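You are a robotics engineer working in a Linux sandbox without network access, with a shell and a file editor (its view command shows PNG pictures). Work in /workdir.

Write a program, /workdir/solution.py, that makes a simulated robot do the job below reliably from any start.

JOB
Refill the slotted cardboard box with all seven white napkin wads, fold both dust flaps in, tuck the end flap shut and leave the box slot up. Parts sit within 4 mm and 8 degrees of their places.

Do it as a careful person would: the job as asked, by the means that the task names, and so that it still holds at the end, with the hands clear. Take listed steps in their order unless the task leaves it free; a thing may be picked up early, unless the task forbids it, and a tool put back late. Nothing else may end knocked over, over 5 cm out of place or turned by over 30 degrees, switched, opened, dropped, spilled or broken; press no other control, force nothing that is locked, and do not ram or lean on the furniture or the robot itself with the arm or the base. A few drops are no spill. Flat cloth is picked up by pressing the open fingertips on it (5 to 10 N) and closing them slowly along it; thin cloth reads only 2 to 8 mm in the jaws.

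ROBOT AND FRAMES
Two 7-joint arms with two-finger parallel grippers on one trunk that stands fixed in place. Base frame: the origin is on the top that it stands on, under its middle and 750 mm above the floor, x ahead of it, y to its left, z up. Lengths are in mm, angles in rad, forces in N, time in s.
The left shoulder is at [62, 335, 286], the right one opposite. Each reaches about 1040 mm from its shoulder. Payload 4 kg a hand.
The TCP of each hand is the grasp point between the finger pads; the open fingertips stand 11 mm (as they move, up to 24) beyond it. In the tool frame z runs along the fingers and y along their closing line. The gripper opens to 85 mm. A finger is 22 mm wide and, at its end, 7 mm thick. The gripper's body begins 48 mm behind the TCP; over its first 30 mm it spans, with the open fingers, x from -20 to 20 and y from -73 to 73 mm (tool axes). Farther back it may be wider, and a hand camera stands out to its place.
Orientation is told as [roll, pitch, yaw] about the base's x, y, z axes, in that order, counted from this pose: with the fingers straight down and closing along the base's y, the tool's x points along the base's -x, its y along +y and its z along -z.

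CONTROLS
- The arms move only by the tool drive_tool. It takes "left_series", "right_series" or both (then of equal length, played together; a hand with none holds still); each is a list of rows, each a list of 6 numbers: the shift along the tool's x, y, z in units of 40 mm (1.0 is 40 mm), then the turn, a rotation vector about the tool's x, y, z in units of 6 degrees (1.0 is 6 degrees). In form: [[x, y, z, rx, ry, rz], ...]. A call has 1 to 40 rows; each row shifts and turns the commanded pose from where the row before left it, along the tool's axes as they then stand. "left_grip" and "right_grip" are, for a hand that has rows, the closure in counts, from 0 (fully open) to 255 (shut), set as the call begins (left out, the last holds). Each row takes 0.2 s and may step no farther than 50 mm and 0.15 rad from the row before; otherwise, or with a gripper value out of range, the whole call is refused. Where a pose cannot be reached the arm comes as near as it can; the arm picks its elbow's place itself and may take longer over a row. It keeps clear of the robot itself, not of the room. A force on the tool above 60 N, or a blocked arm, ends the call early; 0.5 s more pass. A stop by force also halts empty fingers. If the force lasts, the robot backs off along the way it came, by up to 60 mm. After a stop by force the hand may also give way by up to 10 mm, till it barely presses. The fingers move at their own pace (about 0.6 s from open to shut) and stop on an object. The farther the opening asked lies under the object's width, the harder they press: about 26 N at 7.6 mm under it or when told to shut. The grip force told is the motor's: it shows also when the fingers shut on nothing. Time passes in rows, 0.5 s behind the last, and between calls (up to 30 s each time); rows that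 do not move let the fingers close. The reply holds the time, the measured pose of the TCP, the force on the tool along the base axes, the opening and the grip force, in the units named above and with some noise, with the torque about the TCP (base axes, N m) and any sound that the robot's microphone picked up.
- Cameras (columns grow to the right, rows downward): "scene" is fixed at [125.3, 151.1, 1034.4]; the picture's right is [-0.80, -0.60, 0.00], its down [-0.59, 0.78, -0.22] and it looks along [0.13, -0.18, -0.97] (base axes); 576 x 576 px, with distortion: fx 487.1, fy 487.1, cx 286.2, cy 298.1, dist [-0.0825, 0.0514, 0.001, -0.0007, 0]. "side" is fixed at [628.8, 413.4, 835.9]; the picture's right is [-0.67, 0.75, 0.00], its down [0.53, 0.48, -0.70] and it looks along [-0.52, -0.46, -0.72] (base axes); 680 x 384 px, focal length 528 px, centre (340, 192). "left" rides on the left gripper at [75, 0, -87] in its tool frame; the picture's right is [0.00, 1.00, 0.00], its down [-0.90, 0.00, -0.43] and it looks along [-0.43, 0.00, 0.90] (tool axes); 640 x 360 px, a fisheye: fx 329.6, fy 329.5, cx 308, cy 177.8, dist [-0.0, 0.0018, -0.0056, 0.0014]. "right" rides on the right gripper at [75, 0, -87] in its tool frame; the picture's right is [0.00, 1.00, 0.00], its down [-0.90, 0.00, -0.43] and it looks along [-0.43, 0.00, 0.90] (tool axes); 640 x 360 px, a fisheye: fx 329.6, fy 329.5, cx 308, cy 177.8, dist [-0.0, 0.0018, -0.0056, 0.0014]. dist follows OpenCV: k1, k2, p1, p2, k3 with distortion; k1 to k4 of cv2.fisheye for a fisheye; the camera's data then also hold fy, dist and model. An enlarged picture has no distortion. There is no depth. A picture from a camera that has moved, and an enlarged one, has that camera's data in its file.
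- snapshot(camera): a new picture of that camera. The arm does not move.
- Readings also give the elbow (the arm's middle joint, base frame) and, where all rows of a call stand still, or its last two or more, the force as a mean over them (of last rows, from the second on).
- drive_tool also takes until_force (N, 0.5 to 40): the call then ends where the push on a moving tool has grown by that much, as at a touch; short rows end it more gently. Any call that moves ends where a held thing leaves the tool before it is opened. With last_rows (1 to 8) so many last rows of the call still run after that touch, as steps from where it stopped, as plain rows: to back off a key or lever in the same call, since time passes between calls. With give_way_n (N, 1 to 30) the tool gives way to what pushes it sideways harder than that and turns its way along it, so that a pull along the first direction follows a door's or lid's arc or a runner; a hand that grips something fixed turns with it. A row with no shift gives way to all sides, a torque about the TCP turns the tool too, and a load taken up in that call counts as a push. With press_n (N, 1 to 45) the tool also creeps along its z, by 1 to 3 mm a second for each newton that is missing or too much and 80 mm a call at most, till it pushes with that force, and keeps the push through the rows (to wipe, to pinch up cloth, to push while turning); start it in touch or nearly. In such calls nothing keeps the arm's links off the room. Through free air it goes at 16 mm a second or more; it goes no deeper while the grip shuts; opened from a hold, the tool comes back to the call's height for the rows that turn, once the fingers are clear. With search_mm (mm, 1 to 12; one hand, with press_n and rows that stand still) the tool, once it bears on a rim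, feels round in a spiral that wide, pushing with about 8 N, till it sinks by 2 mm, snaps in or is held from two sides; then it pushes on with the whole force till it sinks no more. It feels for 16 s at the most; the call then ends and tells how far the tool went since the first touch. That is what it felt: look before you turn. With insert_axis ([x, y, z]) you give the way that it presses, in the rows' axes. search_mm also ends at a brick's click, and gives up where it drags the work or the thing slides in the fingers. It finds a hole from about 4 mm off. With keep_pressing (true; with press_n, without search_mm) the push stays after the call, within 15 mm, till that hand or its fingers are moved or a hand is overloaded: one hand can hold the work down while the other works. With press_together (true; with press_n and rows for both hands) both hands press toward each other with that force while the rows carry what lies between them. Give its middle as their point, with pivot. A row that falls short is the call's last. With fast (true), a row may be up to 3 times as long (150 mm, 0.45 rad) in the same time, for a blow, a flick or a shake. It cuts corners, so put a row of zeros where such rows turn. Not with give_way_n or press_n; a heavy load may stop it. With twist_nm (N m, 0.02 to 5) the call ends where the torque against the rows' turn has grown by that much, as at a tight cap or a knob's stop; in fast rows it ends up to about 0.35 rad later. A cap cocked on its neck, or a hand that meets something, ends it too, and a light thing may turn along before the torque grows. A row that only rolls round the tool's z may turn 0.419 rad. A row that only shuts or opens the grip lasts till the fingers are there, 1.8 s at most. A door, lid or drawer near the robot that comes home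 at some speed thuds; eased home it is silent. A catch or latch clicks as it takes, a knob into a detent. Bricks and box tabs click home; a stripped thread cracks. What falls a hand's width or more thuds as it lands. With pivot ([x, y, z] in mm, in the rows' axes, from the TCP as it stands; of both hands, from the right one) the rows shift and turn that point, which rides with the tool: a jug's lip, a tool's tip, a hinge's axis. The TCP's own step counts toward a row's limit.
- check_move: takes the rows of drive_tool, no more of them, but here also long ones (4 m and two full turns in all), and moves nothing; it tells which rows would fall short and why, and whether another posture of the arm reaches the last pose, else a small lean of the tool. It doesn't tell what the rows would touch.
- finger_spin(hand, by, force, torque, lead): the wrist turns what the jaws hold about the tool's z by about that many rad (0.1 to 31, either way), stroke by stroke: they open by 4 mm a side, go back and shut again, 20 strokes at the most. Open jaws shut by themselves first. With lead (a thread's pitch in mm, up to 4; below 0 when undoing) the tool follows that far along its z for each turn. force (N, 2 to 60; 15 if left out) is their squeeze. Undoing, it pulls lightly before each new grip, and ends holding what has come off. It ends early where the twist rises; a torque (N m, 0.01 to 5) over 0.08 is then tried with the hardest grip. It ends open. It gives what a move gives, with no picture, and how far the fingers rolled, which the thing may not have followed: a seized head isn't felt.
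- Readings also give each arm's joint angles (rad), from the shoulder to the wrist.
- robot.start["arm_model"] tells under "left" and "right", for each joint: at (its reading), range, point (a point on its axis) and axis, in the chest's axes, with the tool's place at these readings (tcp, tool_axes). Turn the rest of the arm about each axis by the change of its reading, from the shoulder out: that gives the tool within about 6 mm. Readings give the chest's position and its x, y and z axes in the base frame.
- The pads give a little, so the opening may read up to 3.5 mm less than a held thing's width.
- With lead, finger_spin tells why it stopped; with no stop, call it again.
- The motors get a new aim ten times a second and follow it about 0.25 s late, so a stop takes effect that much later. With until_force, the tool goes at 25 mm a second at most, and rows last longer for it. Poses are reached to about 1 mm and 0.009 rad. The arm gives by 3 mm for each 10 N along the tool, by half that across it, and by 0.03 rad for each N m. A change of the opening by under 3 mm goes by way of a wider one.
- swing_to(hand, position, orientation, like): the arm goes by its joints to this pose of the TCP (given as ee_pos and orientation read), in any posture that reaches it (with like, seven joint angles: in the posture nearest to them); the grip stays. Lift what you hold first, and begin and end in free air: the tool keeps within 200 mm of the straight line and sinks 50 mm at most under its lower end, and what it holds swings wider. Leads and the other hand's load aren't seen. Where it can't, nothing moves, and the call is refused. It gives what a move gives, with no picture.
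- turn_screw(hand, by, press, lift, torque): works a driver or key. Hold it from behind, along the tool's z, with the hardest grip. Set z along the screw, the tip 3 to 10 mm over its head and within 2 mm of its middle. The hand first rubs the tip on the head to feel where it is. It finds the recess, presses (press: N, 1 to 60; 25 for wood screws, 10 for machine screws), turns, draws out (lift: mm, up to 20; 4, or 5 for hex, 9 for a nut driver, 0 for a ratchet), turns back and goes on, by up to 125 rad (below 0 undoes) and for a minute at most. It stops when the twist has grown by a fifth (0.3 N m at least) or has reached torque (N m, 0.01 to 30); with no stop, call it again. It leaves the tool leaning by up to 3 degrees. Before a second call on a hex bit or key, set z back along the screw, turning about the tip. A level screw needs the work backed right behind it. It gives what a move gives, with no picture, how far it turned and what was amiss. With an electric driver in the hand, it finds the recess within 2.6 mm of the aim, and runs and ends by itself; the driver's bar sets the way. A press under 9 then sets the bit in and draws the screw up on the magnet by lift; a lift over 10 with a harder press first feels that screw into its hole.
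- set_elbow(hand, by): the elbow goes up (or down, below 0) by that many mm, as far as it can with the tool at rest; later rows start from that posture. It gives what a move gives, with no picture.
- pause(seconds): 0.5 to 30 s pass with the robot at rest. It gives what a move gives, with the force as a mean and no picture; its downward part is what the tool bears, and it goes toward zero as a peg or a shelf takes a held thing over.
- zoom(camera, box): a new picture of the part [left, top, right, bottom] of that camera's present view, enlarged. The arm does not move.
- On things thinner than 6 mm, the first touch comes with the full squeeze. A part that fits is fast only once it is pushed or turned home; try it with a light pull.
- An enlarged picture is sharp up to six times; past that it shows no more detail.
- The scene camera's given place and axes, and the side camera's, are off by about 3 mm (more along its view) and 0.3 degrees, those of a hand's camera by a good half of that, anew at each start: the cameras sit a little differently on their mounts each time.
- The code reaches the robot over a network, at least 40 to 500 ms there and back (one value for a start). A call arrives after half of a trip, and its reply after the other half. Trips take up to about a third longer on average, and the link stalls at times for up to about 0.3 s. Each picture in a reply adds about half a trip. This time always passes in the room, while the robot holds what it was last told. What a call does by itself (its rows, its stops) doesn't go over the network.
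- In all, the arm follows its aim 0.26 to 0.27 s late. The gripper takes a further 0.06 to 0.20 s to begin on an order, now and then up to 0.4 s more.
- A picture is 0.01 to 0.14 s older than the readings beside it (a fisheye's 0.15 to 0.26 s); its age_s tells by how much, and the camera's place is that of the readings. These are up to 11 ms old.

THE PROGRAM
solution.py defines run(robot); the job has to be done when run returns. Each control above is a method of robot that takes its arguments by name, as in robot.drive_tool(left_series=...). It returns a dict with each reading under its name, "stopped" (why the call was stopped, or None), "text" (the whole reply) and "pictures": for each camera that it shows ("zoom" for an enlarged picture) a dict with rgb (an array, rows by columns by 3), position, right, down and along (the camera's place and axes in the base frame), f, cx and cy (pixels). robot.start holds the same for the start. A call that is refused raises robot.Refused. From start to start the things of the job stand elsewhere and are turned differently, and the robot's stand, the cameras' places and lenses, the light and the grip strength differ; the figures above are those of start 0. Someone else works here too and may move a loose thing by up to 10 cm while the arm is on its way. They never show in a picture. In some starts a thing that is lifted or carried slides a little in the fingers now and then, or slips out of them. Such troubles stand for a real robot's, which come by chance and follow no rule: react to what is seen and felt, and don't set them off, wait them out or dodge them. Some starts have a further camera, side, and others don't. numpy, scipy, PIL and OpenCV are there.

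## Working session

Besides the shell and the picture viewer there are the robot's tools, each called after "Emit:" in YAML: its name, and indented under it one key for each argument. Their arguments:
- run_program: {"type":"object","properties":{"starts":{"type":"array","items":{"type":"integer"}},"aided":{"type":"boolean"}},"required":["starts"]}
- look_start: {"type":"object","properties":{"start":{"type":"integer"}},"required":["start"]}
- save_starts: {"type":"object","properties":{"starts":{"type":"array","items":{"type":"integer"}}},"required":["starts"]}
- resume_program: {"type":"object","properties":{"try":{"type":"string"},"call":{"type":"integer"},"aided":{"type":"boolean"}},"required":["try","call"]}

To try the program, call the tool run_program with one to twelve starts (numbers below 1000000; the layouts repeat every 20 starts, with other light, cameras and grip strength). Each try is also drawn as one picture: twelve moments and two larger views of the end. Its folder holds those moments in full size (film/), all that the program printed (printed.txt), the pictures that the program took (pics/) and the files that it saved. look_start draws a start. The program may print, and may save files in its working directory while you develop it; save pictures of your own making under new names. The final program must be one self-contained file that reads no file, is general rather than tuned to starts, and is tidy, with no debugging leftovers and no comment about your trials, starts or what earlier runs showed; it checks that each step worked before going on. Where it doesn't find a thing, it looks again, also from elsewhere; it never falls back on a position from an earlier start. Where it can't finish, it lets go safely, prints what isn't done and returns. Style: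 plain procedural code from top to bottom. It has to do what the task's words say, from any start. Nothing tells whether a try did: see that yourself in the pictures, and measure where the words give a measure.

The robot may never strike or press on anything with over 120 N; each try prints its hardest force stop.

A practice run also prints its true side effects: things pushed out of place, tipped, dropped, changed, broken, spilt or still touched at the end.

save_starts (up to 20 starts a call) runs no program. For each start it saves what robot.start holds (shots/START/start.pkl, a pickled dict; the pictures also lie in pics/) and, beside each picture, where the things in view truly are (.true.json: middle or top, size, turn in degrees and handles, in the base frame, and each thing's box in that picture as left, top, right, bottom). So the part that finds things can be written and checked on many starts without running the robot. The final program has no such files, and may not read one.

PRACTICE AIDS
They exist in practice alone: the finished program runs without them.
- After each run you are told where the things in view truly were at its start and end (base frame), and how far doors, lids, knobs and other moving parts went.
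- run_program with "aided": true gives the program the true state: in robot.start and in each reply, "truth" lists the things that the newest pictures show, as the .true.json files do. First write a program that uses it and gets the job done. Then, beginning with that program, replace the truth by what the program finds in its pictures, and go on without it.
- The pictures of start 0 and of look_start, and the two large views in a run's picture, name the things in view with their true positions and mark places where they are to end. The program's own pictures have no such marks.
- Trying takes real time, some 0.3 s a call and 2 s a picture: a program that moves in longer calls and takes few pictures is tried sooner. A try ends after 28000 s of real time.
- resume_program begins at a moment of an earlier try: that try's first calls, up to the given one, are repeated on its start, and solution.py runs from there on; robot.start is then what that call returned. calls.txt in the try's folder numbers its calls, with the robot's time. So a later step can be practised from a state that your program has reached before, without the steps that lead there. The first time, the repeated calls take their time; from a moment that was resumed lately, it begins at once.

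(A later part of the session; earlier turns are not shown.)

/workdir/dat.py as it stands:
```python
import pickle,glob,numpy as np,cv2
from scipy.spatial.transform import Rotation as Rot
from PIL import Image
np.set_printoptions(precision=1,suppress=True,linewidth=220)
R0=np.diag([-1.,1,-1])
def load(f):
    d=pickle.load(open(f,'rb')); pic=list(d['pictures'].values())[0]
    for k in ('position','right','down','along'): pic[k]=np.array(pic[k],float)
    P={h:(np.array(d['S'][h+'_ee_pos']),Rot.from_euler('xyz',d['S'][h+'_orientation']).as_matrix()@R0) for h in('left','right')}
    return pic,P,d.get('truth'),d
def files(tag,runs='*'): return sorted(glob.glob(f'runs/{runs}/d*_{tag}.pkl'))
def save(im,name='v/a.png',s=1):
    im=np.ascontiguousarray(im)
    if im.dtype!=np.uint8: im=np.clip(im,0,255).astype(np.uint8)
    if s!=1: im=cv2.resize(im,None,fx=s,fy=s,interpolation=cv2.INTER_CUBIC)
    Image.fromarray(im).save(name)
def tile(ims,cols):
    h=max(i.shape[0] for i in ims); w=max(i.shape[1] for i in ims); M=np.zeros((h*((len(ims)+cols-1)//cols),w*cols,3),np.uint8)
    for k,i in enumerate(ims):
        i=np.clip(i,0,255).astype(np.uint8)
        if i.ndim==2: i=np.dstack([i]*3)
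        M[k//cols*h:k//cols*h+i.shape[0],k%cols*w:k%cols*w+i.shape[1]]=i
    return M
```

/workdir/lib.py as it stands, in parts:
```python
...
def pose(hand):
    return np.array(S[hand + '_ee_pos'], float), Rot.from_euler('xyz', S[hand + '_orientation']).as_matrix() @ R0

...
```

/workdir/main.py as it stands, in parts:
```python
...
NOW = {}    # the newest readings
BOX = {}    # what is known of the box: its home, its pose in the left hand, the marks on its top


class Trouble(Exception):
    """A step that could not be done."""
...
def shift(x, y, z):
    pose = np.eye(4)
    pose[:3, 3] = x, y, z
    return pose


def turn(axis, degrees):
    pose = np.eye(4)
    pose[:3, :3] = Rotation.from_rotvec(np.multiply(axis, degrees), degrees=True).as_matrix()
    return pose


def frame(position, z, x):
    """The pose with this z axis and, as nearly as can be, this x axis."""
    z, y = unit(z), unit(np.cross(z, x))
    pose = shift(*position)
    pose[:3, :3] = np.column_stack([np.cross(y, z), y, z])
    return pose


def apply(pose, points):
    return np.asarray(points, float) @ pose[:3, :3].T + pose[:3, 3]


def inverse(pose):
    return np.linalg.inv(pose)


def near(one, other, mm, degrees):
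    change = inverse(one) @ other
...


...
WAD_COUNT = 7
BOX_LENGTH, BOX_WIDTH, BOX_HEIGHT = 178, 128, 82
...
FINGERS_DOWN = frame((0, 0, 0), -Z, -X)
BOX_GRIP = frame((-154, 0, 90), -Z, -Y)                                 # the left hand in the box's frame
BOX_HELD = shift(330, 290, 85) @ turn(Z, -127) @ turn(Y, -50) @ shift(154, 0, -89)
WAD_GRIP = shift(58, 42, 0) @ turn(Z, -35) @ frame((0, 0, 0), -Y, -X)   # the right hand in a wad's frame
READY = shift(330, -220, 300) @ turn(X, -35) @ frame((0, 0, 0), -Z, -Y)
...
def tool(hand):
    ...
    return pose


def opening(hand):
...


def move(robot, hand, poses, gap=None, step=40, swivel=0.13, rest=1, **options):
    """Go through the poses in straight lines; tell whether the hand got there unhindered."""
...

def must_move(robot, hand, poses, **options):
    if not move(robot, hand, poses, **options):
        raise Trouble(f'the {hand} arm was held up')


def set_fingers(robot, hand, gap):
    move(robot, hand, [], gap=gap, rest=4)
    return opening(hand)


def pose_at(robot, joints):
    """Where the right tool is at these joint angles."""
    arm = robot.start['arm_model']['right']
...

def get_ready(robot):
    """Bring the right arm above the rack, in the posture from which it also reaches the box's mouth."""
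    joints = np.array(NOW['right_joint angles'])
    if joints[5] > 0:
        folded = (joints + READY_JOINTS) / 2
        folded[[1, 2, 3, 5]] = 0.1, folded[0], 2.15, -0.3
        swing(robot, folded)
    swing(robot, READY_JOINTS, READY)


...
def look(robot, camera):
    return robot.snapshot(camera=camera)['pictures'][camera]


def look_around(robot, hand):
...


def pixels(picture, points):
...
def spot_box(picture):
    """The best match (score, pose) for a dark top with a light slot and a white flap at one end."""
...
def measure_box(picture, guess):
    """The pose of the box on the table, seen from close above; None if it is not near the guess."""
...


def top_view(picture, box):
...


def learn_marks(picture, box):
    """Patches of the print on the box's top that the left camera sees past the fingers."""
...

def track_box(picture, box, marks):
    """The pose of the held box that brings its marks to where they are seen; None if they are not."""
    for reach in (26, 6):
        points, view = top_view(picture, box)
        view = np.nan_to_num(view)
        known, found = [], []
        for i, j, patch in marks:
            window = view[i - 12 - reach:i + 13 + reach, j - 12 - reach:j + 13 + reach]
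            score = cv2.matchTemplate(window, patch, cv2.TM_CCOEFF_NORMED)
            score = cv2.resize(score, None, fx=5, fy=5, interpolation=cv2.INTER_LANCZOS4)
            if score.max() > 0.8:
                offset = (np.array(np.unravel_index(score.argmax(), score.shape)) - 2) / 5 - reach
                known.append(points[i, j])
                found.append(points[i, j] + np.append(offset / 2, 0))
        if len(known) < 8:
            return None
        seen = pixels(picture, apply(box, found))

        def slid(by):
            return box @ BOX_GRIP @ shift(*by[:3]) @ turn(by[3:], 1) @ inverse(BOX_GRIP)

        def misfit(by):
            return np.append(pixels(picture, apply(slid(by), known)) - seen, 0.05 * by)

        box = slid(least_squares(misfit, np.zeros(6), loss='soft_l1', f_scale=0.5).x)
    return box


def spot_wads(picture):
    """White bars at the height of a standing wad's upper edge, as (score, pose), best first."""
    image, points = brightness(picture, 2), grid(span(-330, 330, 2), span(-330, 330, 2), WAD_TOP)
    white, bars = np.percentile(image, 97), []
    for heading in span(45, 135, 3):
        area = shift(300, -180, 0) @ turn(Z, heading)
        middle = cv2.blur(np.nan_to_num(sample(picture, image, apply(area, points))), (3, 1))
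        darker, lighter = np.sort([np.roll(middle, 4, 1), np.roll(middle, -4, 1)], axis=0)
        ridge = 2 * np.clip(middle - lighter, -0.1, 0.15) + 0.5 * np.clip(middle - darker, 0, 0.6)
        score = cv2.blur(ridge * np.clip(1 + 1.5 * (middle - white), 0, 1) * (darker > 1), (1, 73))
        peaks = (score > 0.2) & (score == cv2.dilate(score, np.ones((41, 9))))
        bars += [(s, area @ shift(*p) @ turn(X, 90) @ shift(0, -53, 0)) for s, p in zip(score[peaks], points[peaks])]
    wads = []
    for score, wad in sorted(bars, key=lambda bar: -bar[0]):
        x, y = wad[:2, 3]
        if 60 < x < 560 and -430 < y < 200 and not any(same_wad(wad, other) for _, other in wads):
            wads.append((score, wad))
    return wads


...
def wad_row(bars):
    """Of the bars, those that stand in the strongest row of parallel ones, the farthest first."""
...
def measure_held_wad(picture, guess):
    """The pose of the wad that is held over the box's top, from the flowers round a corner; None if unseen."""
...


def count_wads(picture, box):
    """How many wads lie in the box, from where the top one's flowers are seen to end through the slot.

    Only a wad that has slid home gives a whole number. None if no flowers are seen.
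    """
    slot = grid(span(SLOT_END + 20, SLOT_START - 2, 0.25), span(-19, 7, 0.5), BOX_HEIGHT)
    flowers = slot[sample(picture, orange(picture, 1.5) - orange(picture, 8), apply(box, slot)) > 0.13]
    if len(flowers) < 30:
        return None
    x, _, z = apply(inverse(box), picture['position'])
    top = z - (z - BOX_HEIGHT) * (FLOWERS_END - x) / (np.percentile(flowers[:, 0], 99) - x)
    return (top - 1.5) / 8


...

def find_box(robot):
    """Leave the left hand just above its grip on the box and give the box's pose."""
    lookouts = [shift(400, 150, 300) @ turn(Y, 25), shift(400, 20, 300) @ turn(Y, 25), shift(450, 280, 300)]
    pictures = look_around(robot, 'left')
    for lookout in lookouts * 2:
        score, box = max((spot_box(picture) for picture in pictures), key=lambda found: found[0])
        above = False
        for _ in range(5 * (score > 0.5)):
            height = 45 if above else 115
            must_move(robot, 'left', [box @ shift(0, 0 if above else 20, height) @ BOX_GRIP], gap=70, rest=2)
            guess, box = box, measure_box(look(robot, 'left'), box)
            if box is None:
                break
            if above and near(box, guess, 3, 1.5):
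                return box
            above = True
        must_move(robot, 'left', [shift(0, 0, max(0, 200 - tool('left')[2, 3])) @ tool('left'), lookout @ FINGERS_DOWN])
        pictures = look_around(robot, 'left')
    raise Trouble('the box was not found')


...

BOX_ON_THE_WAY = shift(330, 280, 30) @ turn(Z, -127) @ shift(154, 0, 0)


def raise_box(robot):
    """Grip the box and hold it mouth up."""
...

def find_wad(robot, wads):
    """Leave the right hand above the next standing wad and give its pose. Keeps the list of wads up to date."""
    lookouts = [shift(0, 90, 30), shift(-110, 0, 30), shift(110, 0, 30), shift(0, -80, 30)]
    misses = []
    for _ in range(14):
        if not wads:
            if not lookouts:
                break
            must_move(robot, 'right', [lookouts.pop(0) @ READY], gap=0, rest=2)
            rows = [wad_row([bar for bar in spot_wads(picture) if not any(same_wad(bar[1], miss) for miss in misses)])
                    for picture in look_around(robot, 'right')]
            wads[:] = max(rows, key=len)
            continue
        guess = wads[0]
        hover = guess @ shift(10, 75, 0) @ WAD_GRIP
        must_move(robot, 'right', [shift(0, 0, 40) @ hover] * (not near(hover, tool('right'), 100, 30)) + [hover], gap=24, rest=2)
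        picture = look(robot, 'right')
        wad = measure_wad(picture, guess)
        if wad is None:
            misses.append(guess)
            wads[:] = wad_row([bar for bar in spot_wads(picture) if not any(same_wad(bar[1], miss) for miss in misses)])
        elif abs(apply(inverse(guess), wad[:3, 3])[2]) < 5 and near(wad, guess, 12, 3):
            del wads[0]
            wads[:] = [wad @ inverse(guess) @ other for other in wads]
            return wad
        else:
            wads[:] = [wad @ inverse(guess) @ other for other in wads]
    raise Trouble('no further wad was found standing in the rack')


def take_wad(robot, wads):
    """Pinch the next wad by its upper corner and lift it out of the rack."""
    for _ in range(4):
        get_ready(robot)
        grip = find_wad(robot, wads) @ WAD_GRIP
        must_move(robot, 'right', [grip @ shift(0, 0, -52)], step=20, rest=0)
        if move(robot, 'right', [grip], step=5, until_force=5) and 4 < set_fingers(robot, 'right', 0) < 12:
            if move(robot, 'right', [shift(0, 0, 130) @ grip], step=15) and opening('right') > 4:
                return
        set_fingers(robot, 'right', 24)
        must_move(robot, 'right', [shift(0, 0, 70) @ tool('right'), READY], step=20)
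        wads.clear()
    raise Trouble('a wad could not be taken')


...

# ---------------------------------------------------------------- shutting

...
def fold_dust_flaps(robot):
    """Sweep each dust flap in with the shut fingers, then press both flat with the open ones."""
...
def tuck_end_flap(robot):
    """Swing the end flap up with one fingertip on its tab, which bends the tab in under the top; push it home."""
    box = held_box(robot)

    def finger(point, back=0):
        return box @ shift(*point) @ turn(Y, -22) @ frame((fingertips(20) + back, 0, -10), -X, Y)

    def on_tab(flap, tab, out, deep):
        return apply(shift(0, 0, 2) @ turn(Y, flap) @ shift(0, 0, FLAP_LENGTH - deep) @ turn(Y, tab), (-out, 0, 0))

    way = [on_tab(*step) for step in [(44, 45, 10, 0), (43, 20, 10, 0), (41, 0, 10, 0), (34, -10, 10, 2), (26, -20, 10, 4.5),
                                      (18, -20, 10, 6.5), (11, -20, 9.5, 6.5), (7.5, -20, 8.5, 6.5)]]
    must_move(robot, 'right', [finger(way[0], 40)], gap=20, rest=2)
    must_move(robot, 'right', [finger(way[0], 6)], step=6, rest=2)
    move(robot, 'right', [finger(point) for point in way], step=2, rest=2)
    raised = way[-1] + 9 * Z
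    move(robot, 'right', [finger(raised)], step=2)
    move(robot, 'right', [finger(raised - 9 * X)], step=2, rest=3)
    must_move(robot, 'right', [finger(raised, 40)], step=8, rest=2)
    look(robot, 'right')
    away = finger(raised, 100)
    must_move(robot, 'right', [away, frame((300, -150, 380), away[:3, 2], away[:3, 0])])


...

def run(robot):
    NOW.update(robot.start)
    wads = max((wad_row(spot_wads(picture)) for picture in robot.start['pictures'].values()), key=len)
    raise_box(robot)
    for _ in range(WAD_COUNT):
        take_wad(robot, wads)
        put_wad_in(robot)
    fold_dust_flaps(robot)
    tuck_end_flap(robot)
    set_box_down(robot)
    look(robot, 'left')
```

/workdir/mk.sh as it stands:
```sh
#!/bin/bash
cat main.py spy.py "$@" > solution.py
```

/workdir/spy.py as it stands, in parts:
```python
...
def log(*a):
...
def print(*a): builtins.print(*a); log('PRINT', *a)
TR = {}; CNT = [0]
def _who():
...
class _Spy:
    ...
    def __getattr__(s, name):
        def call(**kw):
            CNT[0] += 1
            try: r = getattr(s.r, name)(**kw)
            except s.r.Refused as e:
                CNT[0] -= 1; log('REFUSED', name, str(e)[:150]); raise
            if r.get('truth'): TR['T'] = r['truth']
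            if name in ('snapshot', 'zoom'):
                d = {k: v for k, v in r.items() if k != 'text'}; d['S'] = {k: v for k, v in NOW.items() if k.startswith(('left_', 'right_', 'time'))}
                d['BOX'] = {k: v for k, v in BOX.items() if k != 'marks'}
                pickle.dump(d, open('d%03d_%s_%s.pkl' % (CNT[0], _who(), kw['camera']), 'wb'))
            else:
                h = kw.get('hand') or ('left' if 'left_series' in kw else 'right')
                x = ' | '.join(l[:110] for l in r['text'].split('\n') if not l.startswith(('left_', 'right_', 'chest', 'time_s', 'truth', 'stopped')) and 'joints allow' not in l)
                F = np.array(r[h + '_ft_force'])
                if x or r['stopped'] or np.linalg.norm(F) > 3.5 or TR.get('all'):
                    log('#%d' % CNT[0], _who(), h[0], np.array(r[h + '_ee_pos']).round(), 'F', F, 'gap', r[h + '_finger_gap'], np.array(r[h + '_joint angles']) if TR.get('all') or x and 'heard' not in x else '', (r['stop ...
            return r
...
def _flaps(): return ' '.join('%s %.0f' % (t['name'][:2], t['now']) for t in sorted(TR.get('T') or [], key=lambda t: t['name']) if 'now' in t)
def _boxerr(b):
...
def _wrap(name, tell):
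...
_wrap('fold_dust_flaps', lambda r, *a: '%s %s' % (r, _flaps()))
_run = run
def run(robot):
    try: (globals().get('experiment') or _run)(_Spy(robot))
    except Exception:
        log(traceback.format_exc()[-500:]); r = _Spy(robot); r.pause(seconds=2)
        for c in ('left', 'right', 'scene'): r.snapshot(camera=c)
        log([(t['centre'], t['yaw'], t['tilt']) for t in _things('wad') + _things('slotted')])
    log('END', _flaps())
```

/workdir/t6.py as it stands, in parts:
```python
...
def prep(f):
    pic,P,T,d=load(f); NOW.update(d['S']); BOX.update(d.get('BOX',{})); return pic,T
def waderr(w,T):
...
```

View /workdir/v/a.png

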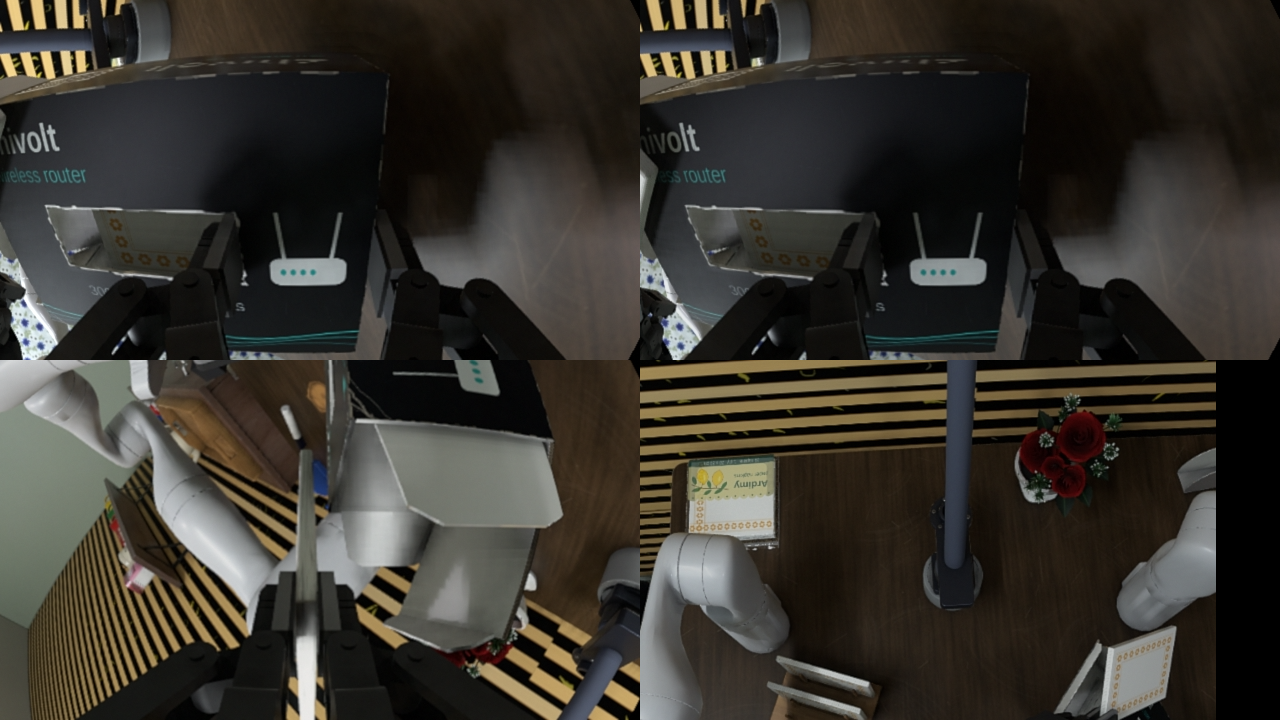

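```bash
cd /workdir && cp main.py main_v2.py && python3 - <<'E'
s=open('main.py').read()
def rep(a,b):
    global s
    assert s.count(a)==1,(s.count(a),a)
    s=s.replace(a,b)
def between(a,b,new):
    global s
    i=s.index(a); j=s.index(b,i) if b else len(s)
    s=s[:i]+new+s[j:]
rep('''BOX = {}    # what is known of the box: its home, its pose in the left hand, the marks on its top
''','''BOX = {}    # what is known of the box: its home, its pose in the left hand, the marks on its top
MOUNT = {}  # how far a hand's camera sits off its given place, in the tool's axes
''')
rep('''BOX_HELD = shift(330, 290, 85) @ turn(Z, -127) @ turn(Y, -50) @ shift(154, 0, -89)
''','''BOX_ON_THE_WAY = shift(330, 280, 30) @ turn(Z, -127) @ shift(154, 0, 0)
BOX_HELD = shift(330, 290, 85) @ turn(Z, -127) @ turn(Y, -50) @ shift(154, 0, -89)
WAD_SHOWN = shift(9, 0, 96)                                             # a wad over the top, in the box's frame
''')
between('def must_move','def set_fingers','''def must_move(robot, hand, poses, **options):
    """The same, but go on where the move only ended because a flap sprang from between the open fingers."""
    for _ in range(3):
        if move(robot, hand, poses, **options):
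            return
        if 'left the tool' not in str(NOW['stopped']) or NOW[hand + '_grasp_force'] > 5:
            break
        poses = poses[np.argmin([np.linalg.norm((pose - tool(hand))[:3, 3]) for pose in poses]):]
    raise Trouble(f'the {hand} arm did not get where it was sent')


''')
rep('''    return robot.snapshot(camera=camera)['pictures'][camera]
''','''    picture = robot.snapshot(camera=camera)['pictures'][camera]
    if camera in MOUNT:
        return {**picture, 'position': picture['position'] + tool(camera)[:3, :3] @ MOUNT[camera]}
    return picture
''')
between('def track_box','def spot_wads','''def match_marks(picture, box, marks, reach):
    """For the marks that are seen: where they belong on the box's top, and where on it they seem to be."""
    points, view = top_view(picture, box)
    view = np.nan_to_num(view)
    known, found = [], []
    for i, j, patch in marks:
        window = view[i - 12 - reach:i + 13 + reach, j - 12 - reach:j + 13 + reach]
        score = cv2.matchTemplate(window, patch, cv2.TM_CCOEFF_NORMED)
        score = cv2.resize(score, None, fx=5, fy=5, interpolation=cv2.INTER_LANCZOS4)
        if score.max() > 0.8:
            offset = (np.array(np.unravel_index(score.argmax(), score.shape)) - 2) / 5 - reach
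            known.append(points[i, j])
            found.append(points[i, j] + np.append(offset / 2, 0))
    return np.reshape(known, (-1, 3)), np.reshape(found, (-1, 3))


def track_box(picture, box, marks):
    """The pose of the held box that brings its marks to where they are seen; None if they are not."""
    for reach in (26, 6):
        known, found = match_marks(picture, box, marks, reach)
        if len(known) < 8:
            return None
        seen = pixels(picture, apply(box, found))

        def slid(by):
            return box @ BOX_GRIP @ shift(*by[:3]) @ turn(by[3:], 1) @ inverse(BOX_GRIP)

        def misfit(by):
            return np.append(pixels(picture, apply(slid(by), known)) - seen, 0.05 * by)

        box = slid(least_squares(misfit, np.zeros(6), loss='soft_l1', f_scale=0.5).x)
    return box


def parallax(picture, hand, points):
    """How far level points lie from where they are seen, per mm that the camera is off along the tool's axes."""
    rays = points - picture['position']
    return hand[:2, :3] - (rays[:, :2] / rays[:, 2:])[..., None] * hand[2, :3]


''')
rep("    return (top - 1.5) / 8\n","    return (top - 1.5) / 8.45\n")
between('def find_box','# ---------------------------------------------------------------- shutting','''def calibrate_camera(robot, box):
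    """Learn where the left camera really sits, by seeing the print on the box from three places."""
    first, hand = look(robot, 'left'), tool('left')
    marks = learn_marks(first, box)
    slopes, shifts = [0.3 * np.eye(3)], [np.zeros(3)]
    for view in (shift(130, 20, 115) @ BOX_GRIP, shift(-100, 134, 115) @ turn(Z, 90) @ BOX_GRIP):
        must_move(robot, 'left', [box @ view], swivel=0.3, rest=3)
        picture = look(robot, 'left')
        known, found = (apply(box, points) for points in match_marks(picture, box, marks, 26))
        slopes.append((parallax(first, hand, known) - parallax(picture, tool('left'), found)).reshape(-1, 3))
        shifts.append((found - known)[:, :2].ravel())
    slopes, shifts = np.vstack(slopes), np.concatenate(shifts)
    MOUNT['left'] = least_squares(lambda off: slopes @ off - shifts, np.zeros(3), loss='cauchy', f_scale=0.5).x
    must_move(robot, 'left', [hand], swivel=0.3, rest=0)


def find_box(robot):
    """Leave the left hand just above its grip on the box and give the box's pose."""
    lookouts = [shift(400, 150, 300) @ turn(Y, 25), shift(400, 20, 300) @ turn(Y, 25), shift(450, 280, 300)]
    pictures = look_around(robot, 'left')
    for lookout in lookouts * 2:
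        score, box = max((spot_box(picture) for picture in pictures), key=lambda found: found[0])
        above = False
        for _ in range(5 * (score > 0.5)):
            height = 45 if above else 115
            must_move(robot, 'left', [box @ shift(0, 0 if above else 20, height) @ BOX_GRIP], gap=70, rest=3)
            guess, box = box, measure_box(look(robot, 'left'), box)
            if box is None:
                break
            if 'left' not in MOUNT:
                calibrate_camera(robot, box)
            if above and near(box, guess, 3, 1.5):
                return box
            above = True
        must_move(robot, 'left', [shift(0, 0, max(0, 200 - tool('left')[2, 3])) @ tool('left'), lookout @ FINGERS_DOWN])
        pictures = look_around(robot, 'left')
    raise Trouble('the box was not found')


def grip_box(robot):
    """Pinch the box between its slot and its closed end."""
    for _ in range(4):
        box = find_box(robot)
        grip = box @ BOX_GRIP
        if move(robot, 'left', [shift(0, 0, 30) @ grip, grip], step=5, until_force=6):
            if 42 < set_fingers(robot, 'left', 0) < 53:
                hand = tool('left')
                box = frame(hand[:3, 3] * [1, 1, 0], Z, -hand[:3, 1]) @ shift(BOX_LENGTH - opening('left') / 2, 0, 0)
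                BOX.setdefault('home', box)
                BOX['marks'] = learn_marks(look(robot, 'left'), box)
                BOX['in hand'] = inverse(hand) @ box
                return box
        set_fingers(robot, 'left', 70)
        must_move(robot, 'left', [shift(0, 0, 110) @ grip], step=20)
    raise Trouble('the box could not be gripped')


def held_box(robot):
    """Look how the box sits in the left hand and give its pose; None if it is no longer seen there."""
    if 'in hand' not in BOX or opening('left') < 38:
        return None
    box = track_box(look(robot, 'left'), tool('left') @ BOX['in hand'], BOX['marks'])
    if box is not None:
        BOX['in hand'] = inverse(tool('left')) @ box
    return box


def carry_box(robot, boxes, step=20, **options):
    return move(robot, 'left', [box @ inverse(BOX['in hand']) for box in boxes], step=step, swivel=0.08, rest=2, **options)


def release_box(robot):
    """Set the box down where it stood, if the left hand still has it, and take the hand up."""
    if 'in hand' not in BOX:
        return
    home = BOX['home']
    if opening('left') > 38:
        tilted = (tool('left') @ BOX['in hand'])[2, 0] > 0.2
        if carry_box(robot, [BOX_ON_THE_WAY] * tilted + [home @ shift(-45, 60, 30), home @ shift(0, 0, 25)]):
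            held_box(robot)
    if opening('left') > 38:
        box = tool('left') @ BOX['in hand']
        place = home if near(box, home, 60, 20) else frame(box[:3, 3] * [1, 1, 0], Z, box[:3, 0])
        carry_box(robot, [place @ shift(0, 0, 12), place @ shift(0, 0, -1)], step=3, until_force=8)
        set_fingers(robot, 'left', 66)
    del BOX['in hand']
    hand = tool('left')
    must_move(robot, 'left', [hand @ shift(0, 0, -50), frame((*hand[:2, 3], 230), -Z, hand[:3, 0])], step=20, rest=2)


def hold_box_up(robot):
    """See to it that the left hand holds the box mouth up, gripping it anew if need be; give its pose."""
    for _ in range(8):
        box = held_box(robot)
        if box is None:
            release_box(robot)
            box = grip_box(robot)
        if near(box, BOX_HELD, 12, 4):
            return box
        if box[2, 0] < 0.2:
            off_table = [box @ shift(-15, 15, 8), box @ shift(-45, 60, 30)] if box[0, 3] < 200 else [shift(0, 0, 30) @ box]
            carry_box(robot, off_table * (box[2, 3] < 15) + [BOX_ON_THE_WAY, BOX_HELD])
        else:
            carry_box(robot, [BOX_HELD])
    raise Trouble('the box could not be held up')


def put_box_back(robot):
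    """Leave the box slot up where it stood."""
    for _ in range(3):
        release_box(robot)
        must_move(robot, 'left', [BOX['home'] @ shift(0, 20, 115) @ BOX_GRIP], gap=70, rest=2)
        box = measure_box(look(robot, 'left'), BOX['home'])
        if box is not None and near(box, BOX['home'], 15, 8):
            return
        box = grip_box(robot)
        carry_box(robot, [shift(0, 0, 30) @ box])
    raise Trouble('the box was not seen lying where it stood')


# ---------------------------------------------------------------- filling

'''+s[s.index('def find_wad'):s.index('def take_wad')]+'''def holds_wad():
    return 4 < opening('right') < 12


def take_wad(robot, wads):
    """Pinch the next wad by its upper corner and lift it out of the rack; give the hand's pose at the grip."""
    for _ in range(4):
        get_ready(robot)
        grip = find_wad(robot, wads) @ WAD_GRIP
        must_move(robot, 'right', [grip @ shift(0, 0, -52)], step=20, rest=0)
        if move(robot, 'right', [grip], step=5, until_force=5):
            set_fingers(robot, 'right', 0)
            if holds_wad() and move(robot, 'right', [shift(0, 0, 130) @ grip], step=15) and holds_wad():
                return grip
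        if holds_wad():
            move(robot, 'right', [grip], step=5, until_force=3)
        set_fingers(robot, 'right', 24)
        must_move(robot, 'right', [shift(0, 0, 70) @ tool('right'), READY], step=20)
        wads.clear()
    raise Trouble('a wad could not be taken')


def put_wad_back(robot, grip):
    """Draw the right hand away from the box and, if it still has its wad, stand that in the rack again."""
    if tool('right')[1, 3] > -50:
        move(robot, 'right', [shift(*120 * BOX_HELD[:3, 0]) @ tool('right')], step=15)
    move(robot, 'right', [frame((290, -120, 380), tool('right')[:3, 2], tool('right')[:3, 0]), READY], step=25)
    if holds_wad() and move(robot, 'right', [shift(0, 0, 180) @ grip], step=25):
        move(robot, 'right', [grip], step=5, until_force=3)
        set_fingers(robot, 'right', 24)
        must_move(robot, 'right', [shift(0, 0, 70) @ tool('right'), READY], step=20)


def entering(distance):
    """A wad's pose in the box's frame with its leading edge this far before the mouth."""
    return shift(0, 0, 70) @ turn(Y, -10) @ shift(74 + distance, 0, 0)


def check_grip(robot, box, grip):
    """Hold the wad over the box's top, where the left camera sees it; give the hand's pose on the wad.

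    A wad that is not seen there has swung round in the fingers, so the hand turns till it shows.
    """
    swings = [grip @ turn(Y, angle) for angle in (25, 50, -20)]
    for _ in range(8):
        must_move(robot, 'right', [box @ WAD_SHOWN @ grip], rest=2)
        guess = tool('right') @ inverse(grip)
        wad = measure_held_wad(look(robot, 'left'), guess)
        if wad is not None:
            grip = inverse(wad) @ tool('right')
            if near(wad, guess, 8, 3):
                return grip
        elif swings:
            grip = swings.pop(0)
        else:
            break
    raise Trouble('the wad in the hand was not seen')


def put_wad_in(robot):
    """Bring the wad's leading half into the mouth and let it slide down."""
    box, grip = hold_box_up(robot), WAD_GRIP
    between = box @ entering(120) @ grip
    between[:3, 3] = 290, -120, 380
    must_move(robot, 'right', [between, box @ shift(150, 0, 15) @ WAD_SHOWN @ grip], rest=0)
    for _ in range(3):
        must_move(robot, 'right', [box @ shift(90, 0, 5) @ WAD_SHOWN @ grip], rest=0)
        grip = check_grip(robot, box, grip)
        must_move(robot, 'right', [box @ shift(100, 0, 0) @ WAD_SHOWN @ grip, box @ entering(20) @ grip], step=30)
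        if move(robot, 'right', [box @ entering(-62) @ grip], step=5, until_force=4) or not holds_wad():
            set_fingers(robot, 'right', 20)
            must_move(robot, 'right', [box @ entering(18) @ grip, box @ entering(98) @ grip, shift(0, 60, 0) @ between, READY])
            return
        must_move(robot, 'right', [box @ entering(45) @ grip], step=10)
        box = held_box(robot)
        if box is None:
            break
    raise Trouble('a wad caught on the mouth')


def wads_in_box(robot, expected):
    """Count the wads in the box; tip it further if the last one has not slid home."""
    for _ in range(3):
        box = hold_box_up(robot)
        count = count_wads(look(robot, 'left'), box)
        if count is None and expected < 2 or count is not None and abs(count - expected) < 0.7:
            return expected
        if count is not None and count < expected + 1.3:
            return round(count)
        carry_box(robot, [box @ BOX_GRIP @ turn(X, 15) @ inverse(BOX_GRIP), box])
    raise Trouble('a wad did not slide home')


def fill_box(robot):
    wads = max((wad_row(spot_wads(picture)) for picture in robot.start['pictures'].values()), key=len)
    hold_box_up(robot)
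    inside = 0
    for _ in range(WAD_COUNT + 4):
        grip = take_wad(robot, wads)
        try:
            put_wad_in(robot)
            inside += 1
        except Trouble:
            put_wad_back(robot, grip)
            wads.clear()
        inside = wads_in_box(robot, inside)
        if inside >= WAD_COUNT:
            return
    raise Trouble(f'only {inside} wads went in')


''')
s=s.replace('''    get_ready(robot)
    box = held_box(robot)
''','''    get_ready(robot)
    box = hold_box_up(robot)
''').replace('''push it home."""
    box = held_box(robot)
''','''push it home."""
    box = hold_box_up(robot)
''')
rep("    move(robot, 'right', [finger(point) for point in way], step=2, rest=2)","    must_move(robot, 'right', [finger(point) for point in way], step=2, rest=2)")
rep("    move(robot, 'right', [finger(raised)], step=2)","    must_move(robot, 'right', [finger(raised)], step=2)")
between('def run(robot)',None,'''def run(robot):
    NOW.update(robot.start)
    fill_box(robot)
    fold_dust_flaps(robot)
    tuck_end_flap(robot)
    put_box_back(robot)
''')
open('main.py','w').write(s)
E
python3 -c "
from main import *
np.set_printoptions(precision=2,suppress=True)
print(WAD_GRIP); print(WAD_GRIP@turn(Y,25)); print(shift(58,42,0)@turn(Z,-25)@shift(-58,-42,0)@WAD_GRIP)
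print(BOX_HELD[:3,0], (BOX_HELD@BOX_GRIP@turn(X,15)@inverse(BOX_GRIP))[:3,0])
print(shift(-100, 134, 115) @ turn(Z, 90) @ BOX_GRIP)
"
```

```text
[[-0.82  0.   -0.57 58.  ]
 [ 0.57  0.   -0.82 42.  ]
 [ 0.   -1.    0.    0.  ]
 [ 0.    0.    0.    1.  ]]
[[-0.5   0.   -0.87 58.  ]
 [ 0.87  0.   -0.5  42.  ]
 [ 0.   -1.    0.    0.  ]
 [ 0.    0.    0.    1.  ]]
[[-0.5   0.   -0.87 58.  ]
 [ 0.87  0.   -0.5  42.  ]
 [ 0.   -1.    0.    0.  ]
 [ 0.    0.    0.    1.  ]]
[-0.39 -0.51  0.77] [-0.25 -0.34  0.91]
[[   1.   -0.    0. -100.]
 [  -0.   -1.    0.  -20.]
 [   0.    0.   -1.  205.]
 [   0.    0.    0.    1.]]
```

```bash
cd /workdir && python3 - <<'E'
s=open('main.py').read()
def rep(a,b):
    global s
    assert s.count(a)==1,(s.count(a),a)
    s=s.replace(a,b)
def between(a,b,new):
    global s
    i=s.index(a); j=s.index(b,i) if b else len(s)
    s=s[:i]+new+s[j:]
rep('''[box @ shift(-15, 15, 8), box @ shift(-45, 60, 30)] if box[0, 3] < 200 else [shift(0, 0, 30) @ box]
''','''[box @ shift(-15, 15, 8), box @ shift(-45, 60, 30)]
''')
between('def wads_in_box','# ---------------------------------------------------------------- shutting','''def wad_arrived(robot, before, released):
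    """Whether one more wad lies in the box than before; tips the box further if it has not slid home."""
    for _ in range(3):
        box = hold_box_up(robot)
        count = count_wads(look(robot, 'left'), box)
        if count is None and before < 2:
            return released     # the lowest wads may lie where the slot does not show their print
        if count is not None and count < before + 2.5:
            return count > before + (0.25 if released else 0.75)
        carry_box(robot, [box @ BOX_GRIP @ turn(X, 15) @ inverse(BOX_GRIP), box])
    raise Trouble('a wad did not slide home')


def fill_box(robot):
    wads = max((wad_row(spot_wads(picture)) for picture in robot.start['pictures'].values()), key=len)
    hold_box_up(robot)
    inside = 0
    for _ in range(WAD_COUNT + 4):
        grip, released = take_wad(robot, wads), True
        try:
            put_wad_in(robot)
        except Trouble:
            released = False
            put_wad_back(robot, grip)
            wads.clear()
        inside += wad_arrived(robot, inside, released)
        if inside == WAD_COUNT:
            return
    raise Trouble(f'only {inside} wads went in')


''')
open('main.py','w').write(s)
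s=open('spy.py').read()
s=s.replace("d['BOX'] = {k: v for k, v in BOX.items() if k != 'marks'}","d['BOX'] = dict(BOX) if _who() == 'held_box' else {k: v for k, v in BOX.items() if k != 'marks'}; d['MOUNT'] = dict(MOUNT)")
s=s.replace("_run = run\n","""_wrap('calibrate_camera', lambda r, *a: str(MOUNT['left']))
_wrap('grip_box', lambda r, *a: _boxerr(r))
_wrap('count_wads', lambda r, *a: TR.setdefault('n', []).append('-' if r is None else '%.1f' % r))
_wrap('put_wad_back', lambda r, *a: 'done')
_run = run
""")
s=s.replace("log('END', _flaps())","log('END', _flaps(), *TR.get('n', []))")
s=s.replace("if x or r['stopped'] or np.linalg.norm(F) > 3.5","if x and not (x == 'heard: thud' and _who() in ('fold_dust_flaps', 'tuck_end_flap')) or r['stopped'] or np.linalg.norm(F) > 5")
s=s.replace("log(traceback.format_exc()[-500:])","log('FAILED', [f.name for f in traceback.extract_tb(sys.exc_info()[2])][1:], repr(sys.exc_info()[1]))")
open('spy.py','w').write(s)
s=open('t6.py').read()
s=s.replace("BOX.update(d.get('BOX',{})); return pic,T","""BOX.update(d.get('BOX',{})); MOUNT.clear(); MOUNT.update(d.get('MOUNT',{}))
    cam=f[:-4].split('_')[-1]
    if cam in MOUNT: pic['position']=pic['position']+tool(cam)[:3,:3]@MOUNT[cam]
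    return pic,T""")
open('t6.py','w').write(s)
E
./mk.sh; python3 -c "import solution"
```

```text
(no output)
```

Emit:
run_program:
  starts: [12,13,15,16,8]
  aided: true

```text
start 12: the program ran to its end; ended at 15 s after 13 calls; force stops 0; side effects: none; picture: runs/019_start12/film.png
truly, at the start (base frame, mm): slotted cardboard box middle [230.0, 30.0, 41.0], turned 88.0 degrees; white napkin wad middle [444.0, -230.0, 61.0], turned 108.0 degrees; white napkin wad middle [404.0, -243.0, 61.0], turned 108.0 degrees; white napkin wad middle [364.0, -256.0, 61.0], turned 108.0 degrees; white napkin wad middle [324.0, -269.0, 61.0], turned 108.0 degrees; white napkin wad middle [284.0, -282.0, 61.0], turned 108.0 degrees; white napkin wad middle [244.0, -295.0, 61.0], turned 108.0 degrees; white napkin wad middle [204.0, -307.0, 61.0], turned 108.0 degrees; wooden peg rack middle [324.0, -269.0, 28.0], turned 108.0 degrees; front dust flap middle [294.0, -78.0, 39.0], turned to 111.0 degrees (shut 0.0, open 120.0); tuck tab middle [224.0, -128.0, 46.0], turned to 45.0 degrees (shut 0.0, open 80.0); box end flap middle [226.0, -94.0, 20.0], turned to 61.4 degrees (shut 0.0, open 90.0)
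truly, at the end (base frame, mm): slotted cardboard box middle [230.0, 30.0, 41.0], turned 88.0 degrees; white napkin wad middle [444.0, -230.0, 61.0], turned 108.0 degrees; white napkin wad middle [404.0, -243.0, 61.0], turned 108.0 degrees; white napkin wad middle [364.0, -256.0, 61.0], turned 108.0 degrees; white napkin wad middle [324.0, -269.0, 61.0], turned 108.0 degrees; white napkin wad middle [284.0, -282.0, 61.0], turned 108.0 degrees; white napkin wad middle [244.0, -295.0, 61.0], turned 108.0 degrees; white napkin wad middle [204.0, -307.0, 61.0], turned 108.0 degrees; front dust flap middle [294.0, -78.0, 39.0], turned to 111.0 degrees (shut 0.0, open 120.0); tuck tab middle [224.0, -128.0, 46.0], turned to 45.0 degrees (shut 0.0, open 80.0); rear dust flap middle [159.0, -73.0, 39.0], turned to 111.1 degrees (shut 0.0, open 120.0); box end flap middle [226.0, -94.0, 20.0], turned to 61.4 degrees (shut 0.0, open 90.0); wooden peg rack middle [324.0, -269.0, 28.0], turned 108.0 degrees; artificial rose bunch middle [-106.0, 145.0, 129.0], turned 90.0 degrees; flower pot middle [-128.0, 122.0, 40.0], turned 102.0 degrees
truly, parts that move: front dust flap turns from 0 (shut) to 120 (open) degrees: 111 at the start, 111 to 111 on the way, 111 at the end; tuck tab turns from 0 (shut) to 80 (open) degrees: 45 at the start, 45 to 45 on the way, 45 at the end; box end flap turns from 0 (shut) to 90 (open) degrees: 61.4 at the start, 61.4 to 61.4 on the way, 61.4 at the end; rear dust flap turns from 0 (shut) to 120 (open) degrees: 111.1 at the start, 111.1 to 111.1 on the way, 111.1 at the end

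start 13: the program ran to its end; ended at 12 s after 13 calls; force stops 0; side effects: none; picture: runs/019_start13/film.png
truly, at the start (base frame, mm): slotted cardboard box middle [180.0, 80.0, 41.0], turned 88.0 degrees; white napkin wad middle [390.0, -168.0, 61.0], turned 88.0 degrees; white napkin wad middle [348.0, -167.0, 61.0], turned 88.0 degrees; white napkin wad middle [306.0, -166.0, 61.0], turned 88.0 degrees; white napkin wad middle [264.0, -164.0, 61.0], turned 88.0 degrees; white napkin wad middle [222.0, -163.0, 61.0], turned 88.0 degrees; white napkin wad middle [181.0, -161.0, 61.0], turned 88.0 degrees; white napkin wad middle [139.0, -160.0, 61.0], turned 88.0 degrees; wooden peg rack middle [264.0, -164.0, 28.0], turned 88.0 degrees; front dust flap middle [243.0, -28.0, 39.0], turned to 111.0 degrees (shut 0.0, open 120.0)
truly, at the end (base frame, mm): slotted cardboard box middle [180.0, 80.0, 41.0], turned 88.0 degrees; white napkin wad middle [390.0, -168.0, 61.0], turned 88.0 degrees; white napkin wad middle [348.0, -167.0, 61.0], turned 88.0 degrees; white napkin wad middle [306.0, -166.0, 61.0], turned 88.0 degrees; white napkin wad middle [264.0, -164.0, 61.0], turned 88.0 degrees; white napkin wad middle [222.0, -163.0, 61.0], turned 88.0 degrees; white napkin wad middle [181.0, -161.0, 61.0], turned 88.0 degrees; white napkin wad middle [139.0, -160.0, 61.0], turned 88.0 degrees; front dust flap middle [243.0, -28.0, 39.0], turned to 111.0 degrees (shut 0.0, open 120.0); tuck tab middle [174.0, -78.0, 46.0], turned to 45.0 degrees (shut 0.0, open 80.0); rear dust flap middle [109.0, -23.0, 39.0], turned to 111.1 degrees (shut 0.0, open 120.0); box end flap middle [176.0, -44.0, 20.0], turned to 61.4 degrees (shut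 0.0, open 90.0); wooden peg rack middle [264.0, -164.0, 28.0], turned 88.0 degrees; artificial rose bunch middle [-157.0, 195.0, 129.0], turned 90.0 degrees; flower pot middle [-178.0, 172.0, 40.0], turned 102.0 degrees
truly, parts that move: front dust flap turns from 0 (shut) to 120 (open) degrees: 111 at the start, 111 to 111 on the way, 111 at the end; rear dust flap turns from 0 (shut) to 120 (open) degrees: 111.1 at the start, 111.1 to 111.1 on the way, 111.1 at the end; box end flap turns from 0 (shut) to 90 (open) degrees: 61.4 at the start, 61.4 to 61.4 on the way, 61.4 at the end; tuck tab turns from 0 (shut) to 80 (open) degrees: 45 at the start, 45 to 45 on the way, 45 at the end

start 15: the program ran to its end; ended at 11 s after 13 calls; force stops 0; side effects: none; picture: runs/019_start15/film.png
truly, at the start (base frame, mm): slotted cardboard box middle [180.0, 80.0, 41.0], turned 88.0 degrees; white napkin wad middle [400.0, -298.0, 61.0], turned 70.0 degrees; white napkin wad middle [361.0, -283.0, 61.0], turned 70.0 degrees; white napkin wad middle [322.0, -269.0, 61.0], turned 70.0 degrees; white napkin wad middle [282.0, -254.0, 61.0], turned 70.0 degrees; white napkin wad middle [243.0, -240.0, 61.0], turned 70.0 degrees; white napkin wad middle [203.0, -225.0, 61.0], turned 70.0 degrees; white napkin wad middle [164.0, -211.0, 61.0], turned 70.0 degrees; wooden peg rack middle [282.0, -254.0, 28.0], turned 70.0 degrees; front dust flap middle [243.0, -28.0, 39.0], turned to 111.0 degrees (shut 0.0, open 120.0); tuck tab middle [174.0, -78.0, 46.0], turned to 45.0 degrees (shut 0.0, open 80.0)
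truly, at the end (base frame, mm): slotted cardboard box middle [180.0, 80.0, 41.0], turned 88.0 degrees; white napkin wad middle [400.0, -298.0, 61.0], turned 70.0 degrees; white napkin wad middle [361.0, -283.0, 61.0], turned 70.0 degrees; white napkin wad middle [322.0, -269.0, 61.0], turned 70.0 degrees; white napkin wad middle [282.0, -254.0, 61.0], turned 70.0 degrees; white napkin wad middle [243.0, -240.0, 61.0], turned 70.0 degrees; white napkin wad middle [203.0, -225.0, 61.0], turned 70.0 degrees; white napkin wad middle [164.0, -211.0, 61.0], turned 70.0 degrees; front dust flap middle [243.0, -28.0, 39.0], turned to 111.0 degrees (shut 0.0, open 120.0); tuck tab middle [174.0, -78.0, 46.0], turned to 45.0 degrees (shut 0.0, open 80.0); rear dust flap middle [109.0, -23.0, 39.0], turned to 111.1 degrees (shut 0.0, open 120.0); box end flap middle [176.0, -44.0, 20.0], turned to 61.4 degrees (shut 0.0, open 90.0); wooden peg rack middle [282.0, -254.0, 28.0], turned 70.0 degrees; artificial rose bunch middle [-157.0, 195.0, 129.0], turned 90.0 degrees; flower pot middle [-178.0, 172.0, 40.0], turned 102.0 degrees
truly, parts that move: front dust flap turns from 0 (shut) to 120 (open) degrees: 111 at the start, 111 to 111 on the way, 111 at the end; tuck tab turns from 0 (shut) to 80 (open) degrees: 45 at the start, 45 to 45 on the way, 45 at the end; rear dust flap turns from 0 (shut) to 120 (open) degrees: 111.1 at the start, 111.1 to 111.1 on the way, 111.1 at the end; box end flap turns from 0 (shut) to 90 (open) degrees: 61.4 at the start, 61.4 to 61.4 on the way, 61.4 at the end

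start 16: the program ran to its end; ended at 12 s after 13 calls; force stops 0; side effects: none; picture: runs/019_start16/film.png
truly, at the start (base frame, mm): slotted cardboard box middle [180.0, 80.0, 41.0], turned 88.0 degrees; white napkin wad middle [406.0, -270.0, 61.0], turned 75.0 degrees; white napkin wad middle [366.0, -259.0, 61.0], turned 75.0 degrees; white napkin wad middle [325.0, -248.0, 61.0], turned 75.0 degrees; white napkin wad middle [285.0, -237.0, 61.0], turned 75.0 degrees; white napkin wad middle [244.0, -226.0, 61.0], turned 75.0 degrees; white napkin wad middle [204.0, -215.0, 61.0], turned 75.0 degrees; white napkin wad middle [163.0, -204.0, 61.0], turned 75.0 degrees; front dust flap middle [243.0, -28.0, 39.0], turned to 111.0 degrees (shut 0.0, open 120.0); wooden peg rack middle [285.0, -237.0, 28.0], turned 75.0 degrees; tuck tab middle [174.0, -78.0, 46.0], turned to 45.0 degrees (shut 0.0, open 80.0); box end flap middle [176.0, -44.0, 20.0], turned to 61.4 degrees (shut 0.0, open 90.0)
truly, at the end (base frame, mm): slotted cardboard box middle [180.0, 80.0, 41.0], turned 88.0 degrees; white napkin wad middle [406.0, -270.0, 61.0], turned 75.0 degrees; white napkin wad middle [366.0, -259.0, 61.0], turned 75.0 degrees; white napkin wad middle [325.0, -248.0, 61.0], turned 75.0 degrees; white napkin wad middle [285.0, -237.0, 61.0], turned 75.0 degrees; white napkin wad middle [244.0, -226.0, 61.0], turned 75.0 degrees; white napkin wad middle [204.0, -215.0, 61.0], turned 75.0 degrees; white napkin wad middle [163.0, -204.0, 61.0], turned 75.0 degrees; front dust flap middle [243.0, -28.0, 39.0], turned to 111.0 degrees (shut 0.0, open 120.0); tuck tab middle [174.0, -78.0, 46.0], turned to 45.0 degrees (shut 0.0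, open 80.0); rear dust flap middle [109.0, -23.0, 39.0], turned to 111.1 degrees (shut 0.0, open 120.0); box end flap middle [176.0, -44.0, 20.0], turned to 61.4 degrees (shut 0.0, open 90.0); wooden peg rack middle [285.0, -237.0, 28.0], turned 75.0 degrees; artificial rose bunch middle [-157.0, 195.0, 129.0], turned 90.0 degrees; flower pot middle [-178.0, 172.0, 40.0], turned 102.0 degrees
truly, parts that move: front dust flap turns from 0 (shut) to 120 (open) degrees: 111 at the start, 111 to 111 on the way, 111 at the end; tuck tab turns from 0 (shut) to 80 (open) degrees: 45 at the start, 45 to 45 on the way, 45 at the end; box end flap turns from 0 (shut) to 90 (open) degrees: 61.4 at the start, 61.4 to 61.4 on the way, 61.4 at the end; rear dust flap turns from 0 (shut) to 120 (open) degrees: 111.1 at the start, 111.1 to 111.1 on the way, 111.1 at the end

start 8: the program ran to its end; ended at 11 s after 13 calls; force stops 0; side effects: none; picture: runs/019_start8/film.png
truly, at the start (base frame, mm): slotted cardboard box middle [180.0, 80.0, 41.0], turned 88.0 degrees; white napkin wad middle [401.0, -240.0, 61.0], turned 80.0 degrees; white napkin wad middle [360.0, -233.0, 61.0], turned 80.0 degrees; white napkin wad middle [318.0, -226.0, 61.0], turned 80.0 degrees; white napkin wad middle [277.0, -219.0, 61.0], turned 80.0 degrees; white napkin wad middle [236.0, -212.0, 61.0], turned 80.0 degrees; white napkin wad middle [194.0, -205.0, 61.0], turned 80.0 degrees; white napkin wad middle [153.0, -198.0, 61.0], turned 80.0 degrees; wooden peg rack middle [277.0, -219.0, 28.0], turned 80.0 degrees; front dust flap middle [243.0, -28.0, 39.0], turned to 111.0 degrees (shut 0.0, open 120.0)
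truly, at the end (base frame, mm): slotted cardboard box middle [180.0, 80.0, 41.0], turned 88.0 degrees; white napkin wad middle [401.0, -240.0, 61.0], turned 80.0 degrees; white napkin wad middle [360.0, -233.0, 61.0], turned 80.0 degrees; white napkin wad middle [318.0, -226.0, 61.0], turned 80.0 degrees; white napkin wad middle [277.0, -219.0, 61.0], turned 80.0 degrees; white napkin wad middle [236.0, -212.0, 61.0], turned 80.0 degrees; white napkin wad middle [194.0, -205.0, 61.0], turned 80.0 degrees; white napkin wad middle [153.0, -198.0, 61.0], turned 80.0 degrees; front dust flap middle [243.0, -28.0, 39.0], turned to 111.0 degrees (shut 0.0, open 120.0); tuck tab middle [174.0, -78.0, 46.0], turned to 45.0 degrees (shut 0.0, open 80.0); rear dust flap middle [109.0, -23.0, 39.0], turned to 111.1 degrees (shut 0.0, open 120.0); box end flap middle [176.0, -44.0, 20.0], turned to 61.4 degrees (shut 0.0, open 90.0); wooden peg rack middle [277.0, -219.0, 28.0], turned 80.0 degrees; artificial rose bunch middle [-157.0, 195.0, 129.0], turned 90.0 degrees; flower pot middle [-178.0, 172.0, 40.0], turned 102.0 degrees
truly, parts that move: front dust flap turns from 0 (shut) to 120 (open) degrees: 111 at the start, 111 to 111 on the way, 111 at the end; rear dust flap turns from 0 (shut) to 120 (open) degrees: 111.1 at the start, 111.1 to 111.1 on the way, 111.1 at the end; box end flap turns from 0 (shut) to 90 (open) degrees: 61.4 at the start, 61.4 to 61.4 on the way, 61.4 at the end; tuck tab turns from 0 (shut) to 80 (open) degrees: 45 at the start, 45 to 45 on the way, 45 at the end
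```

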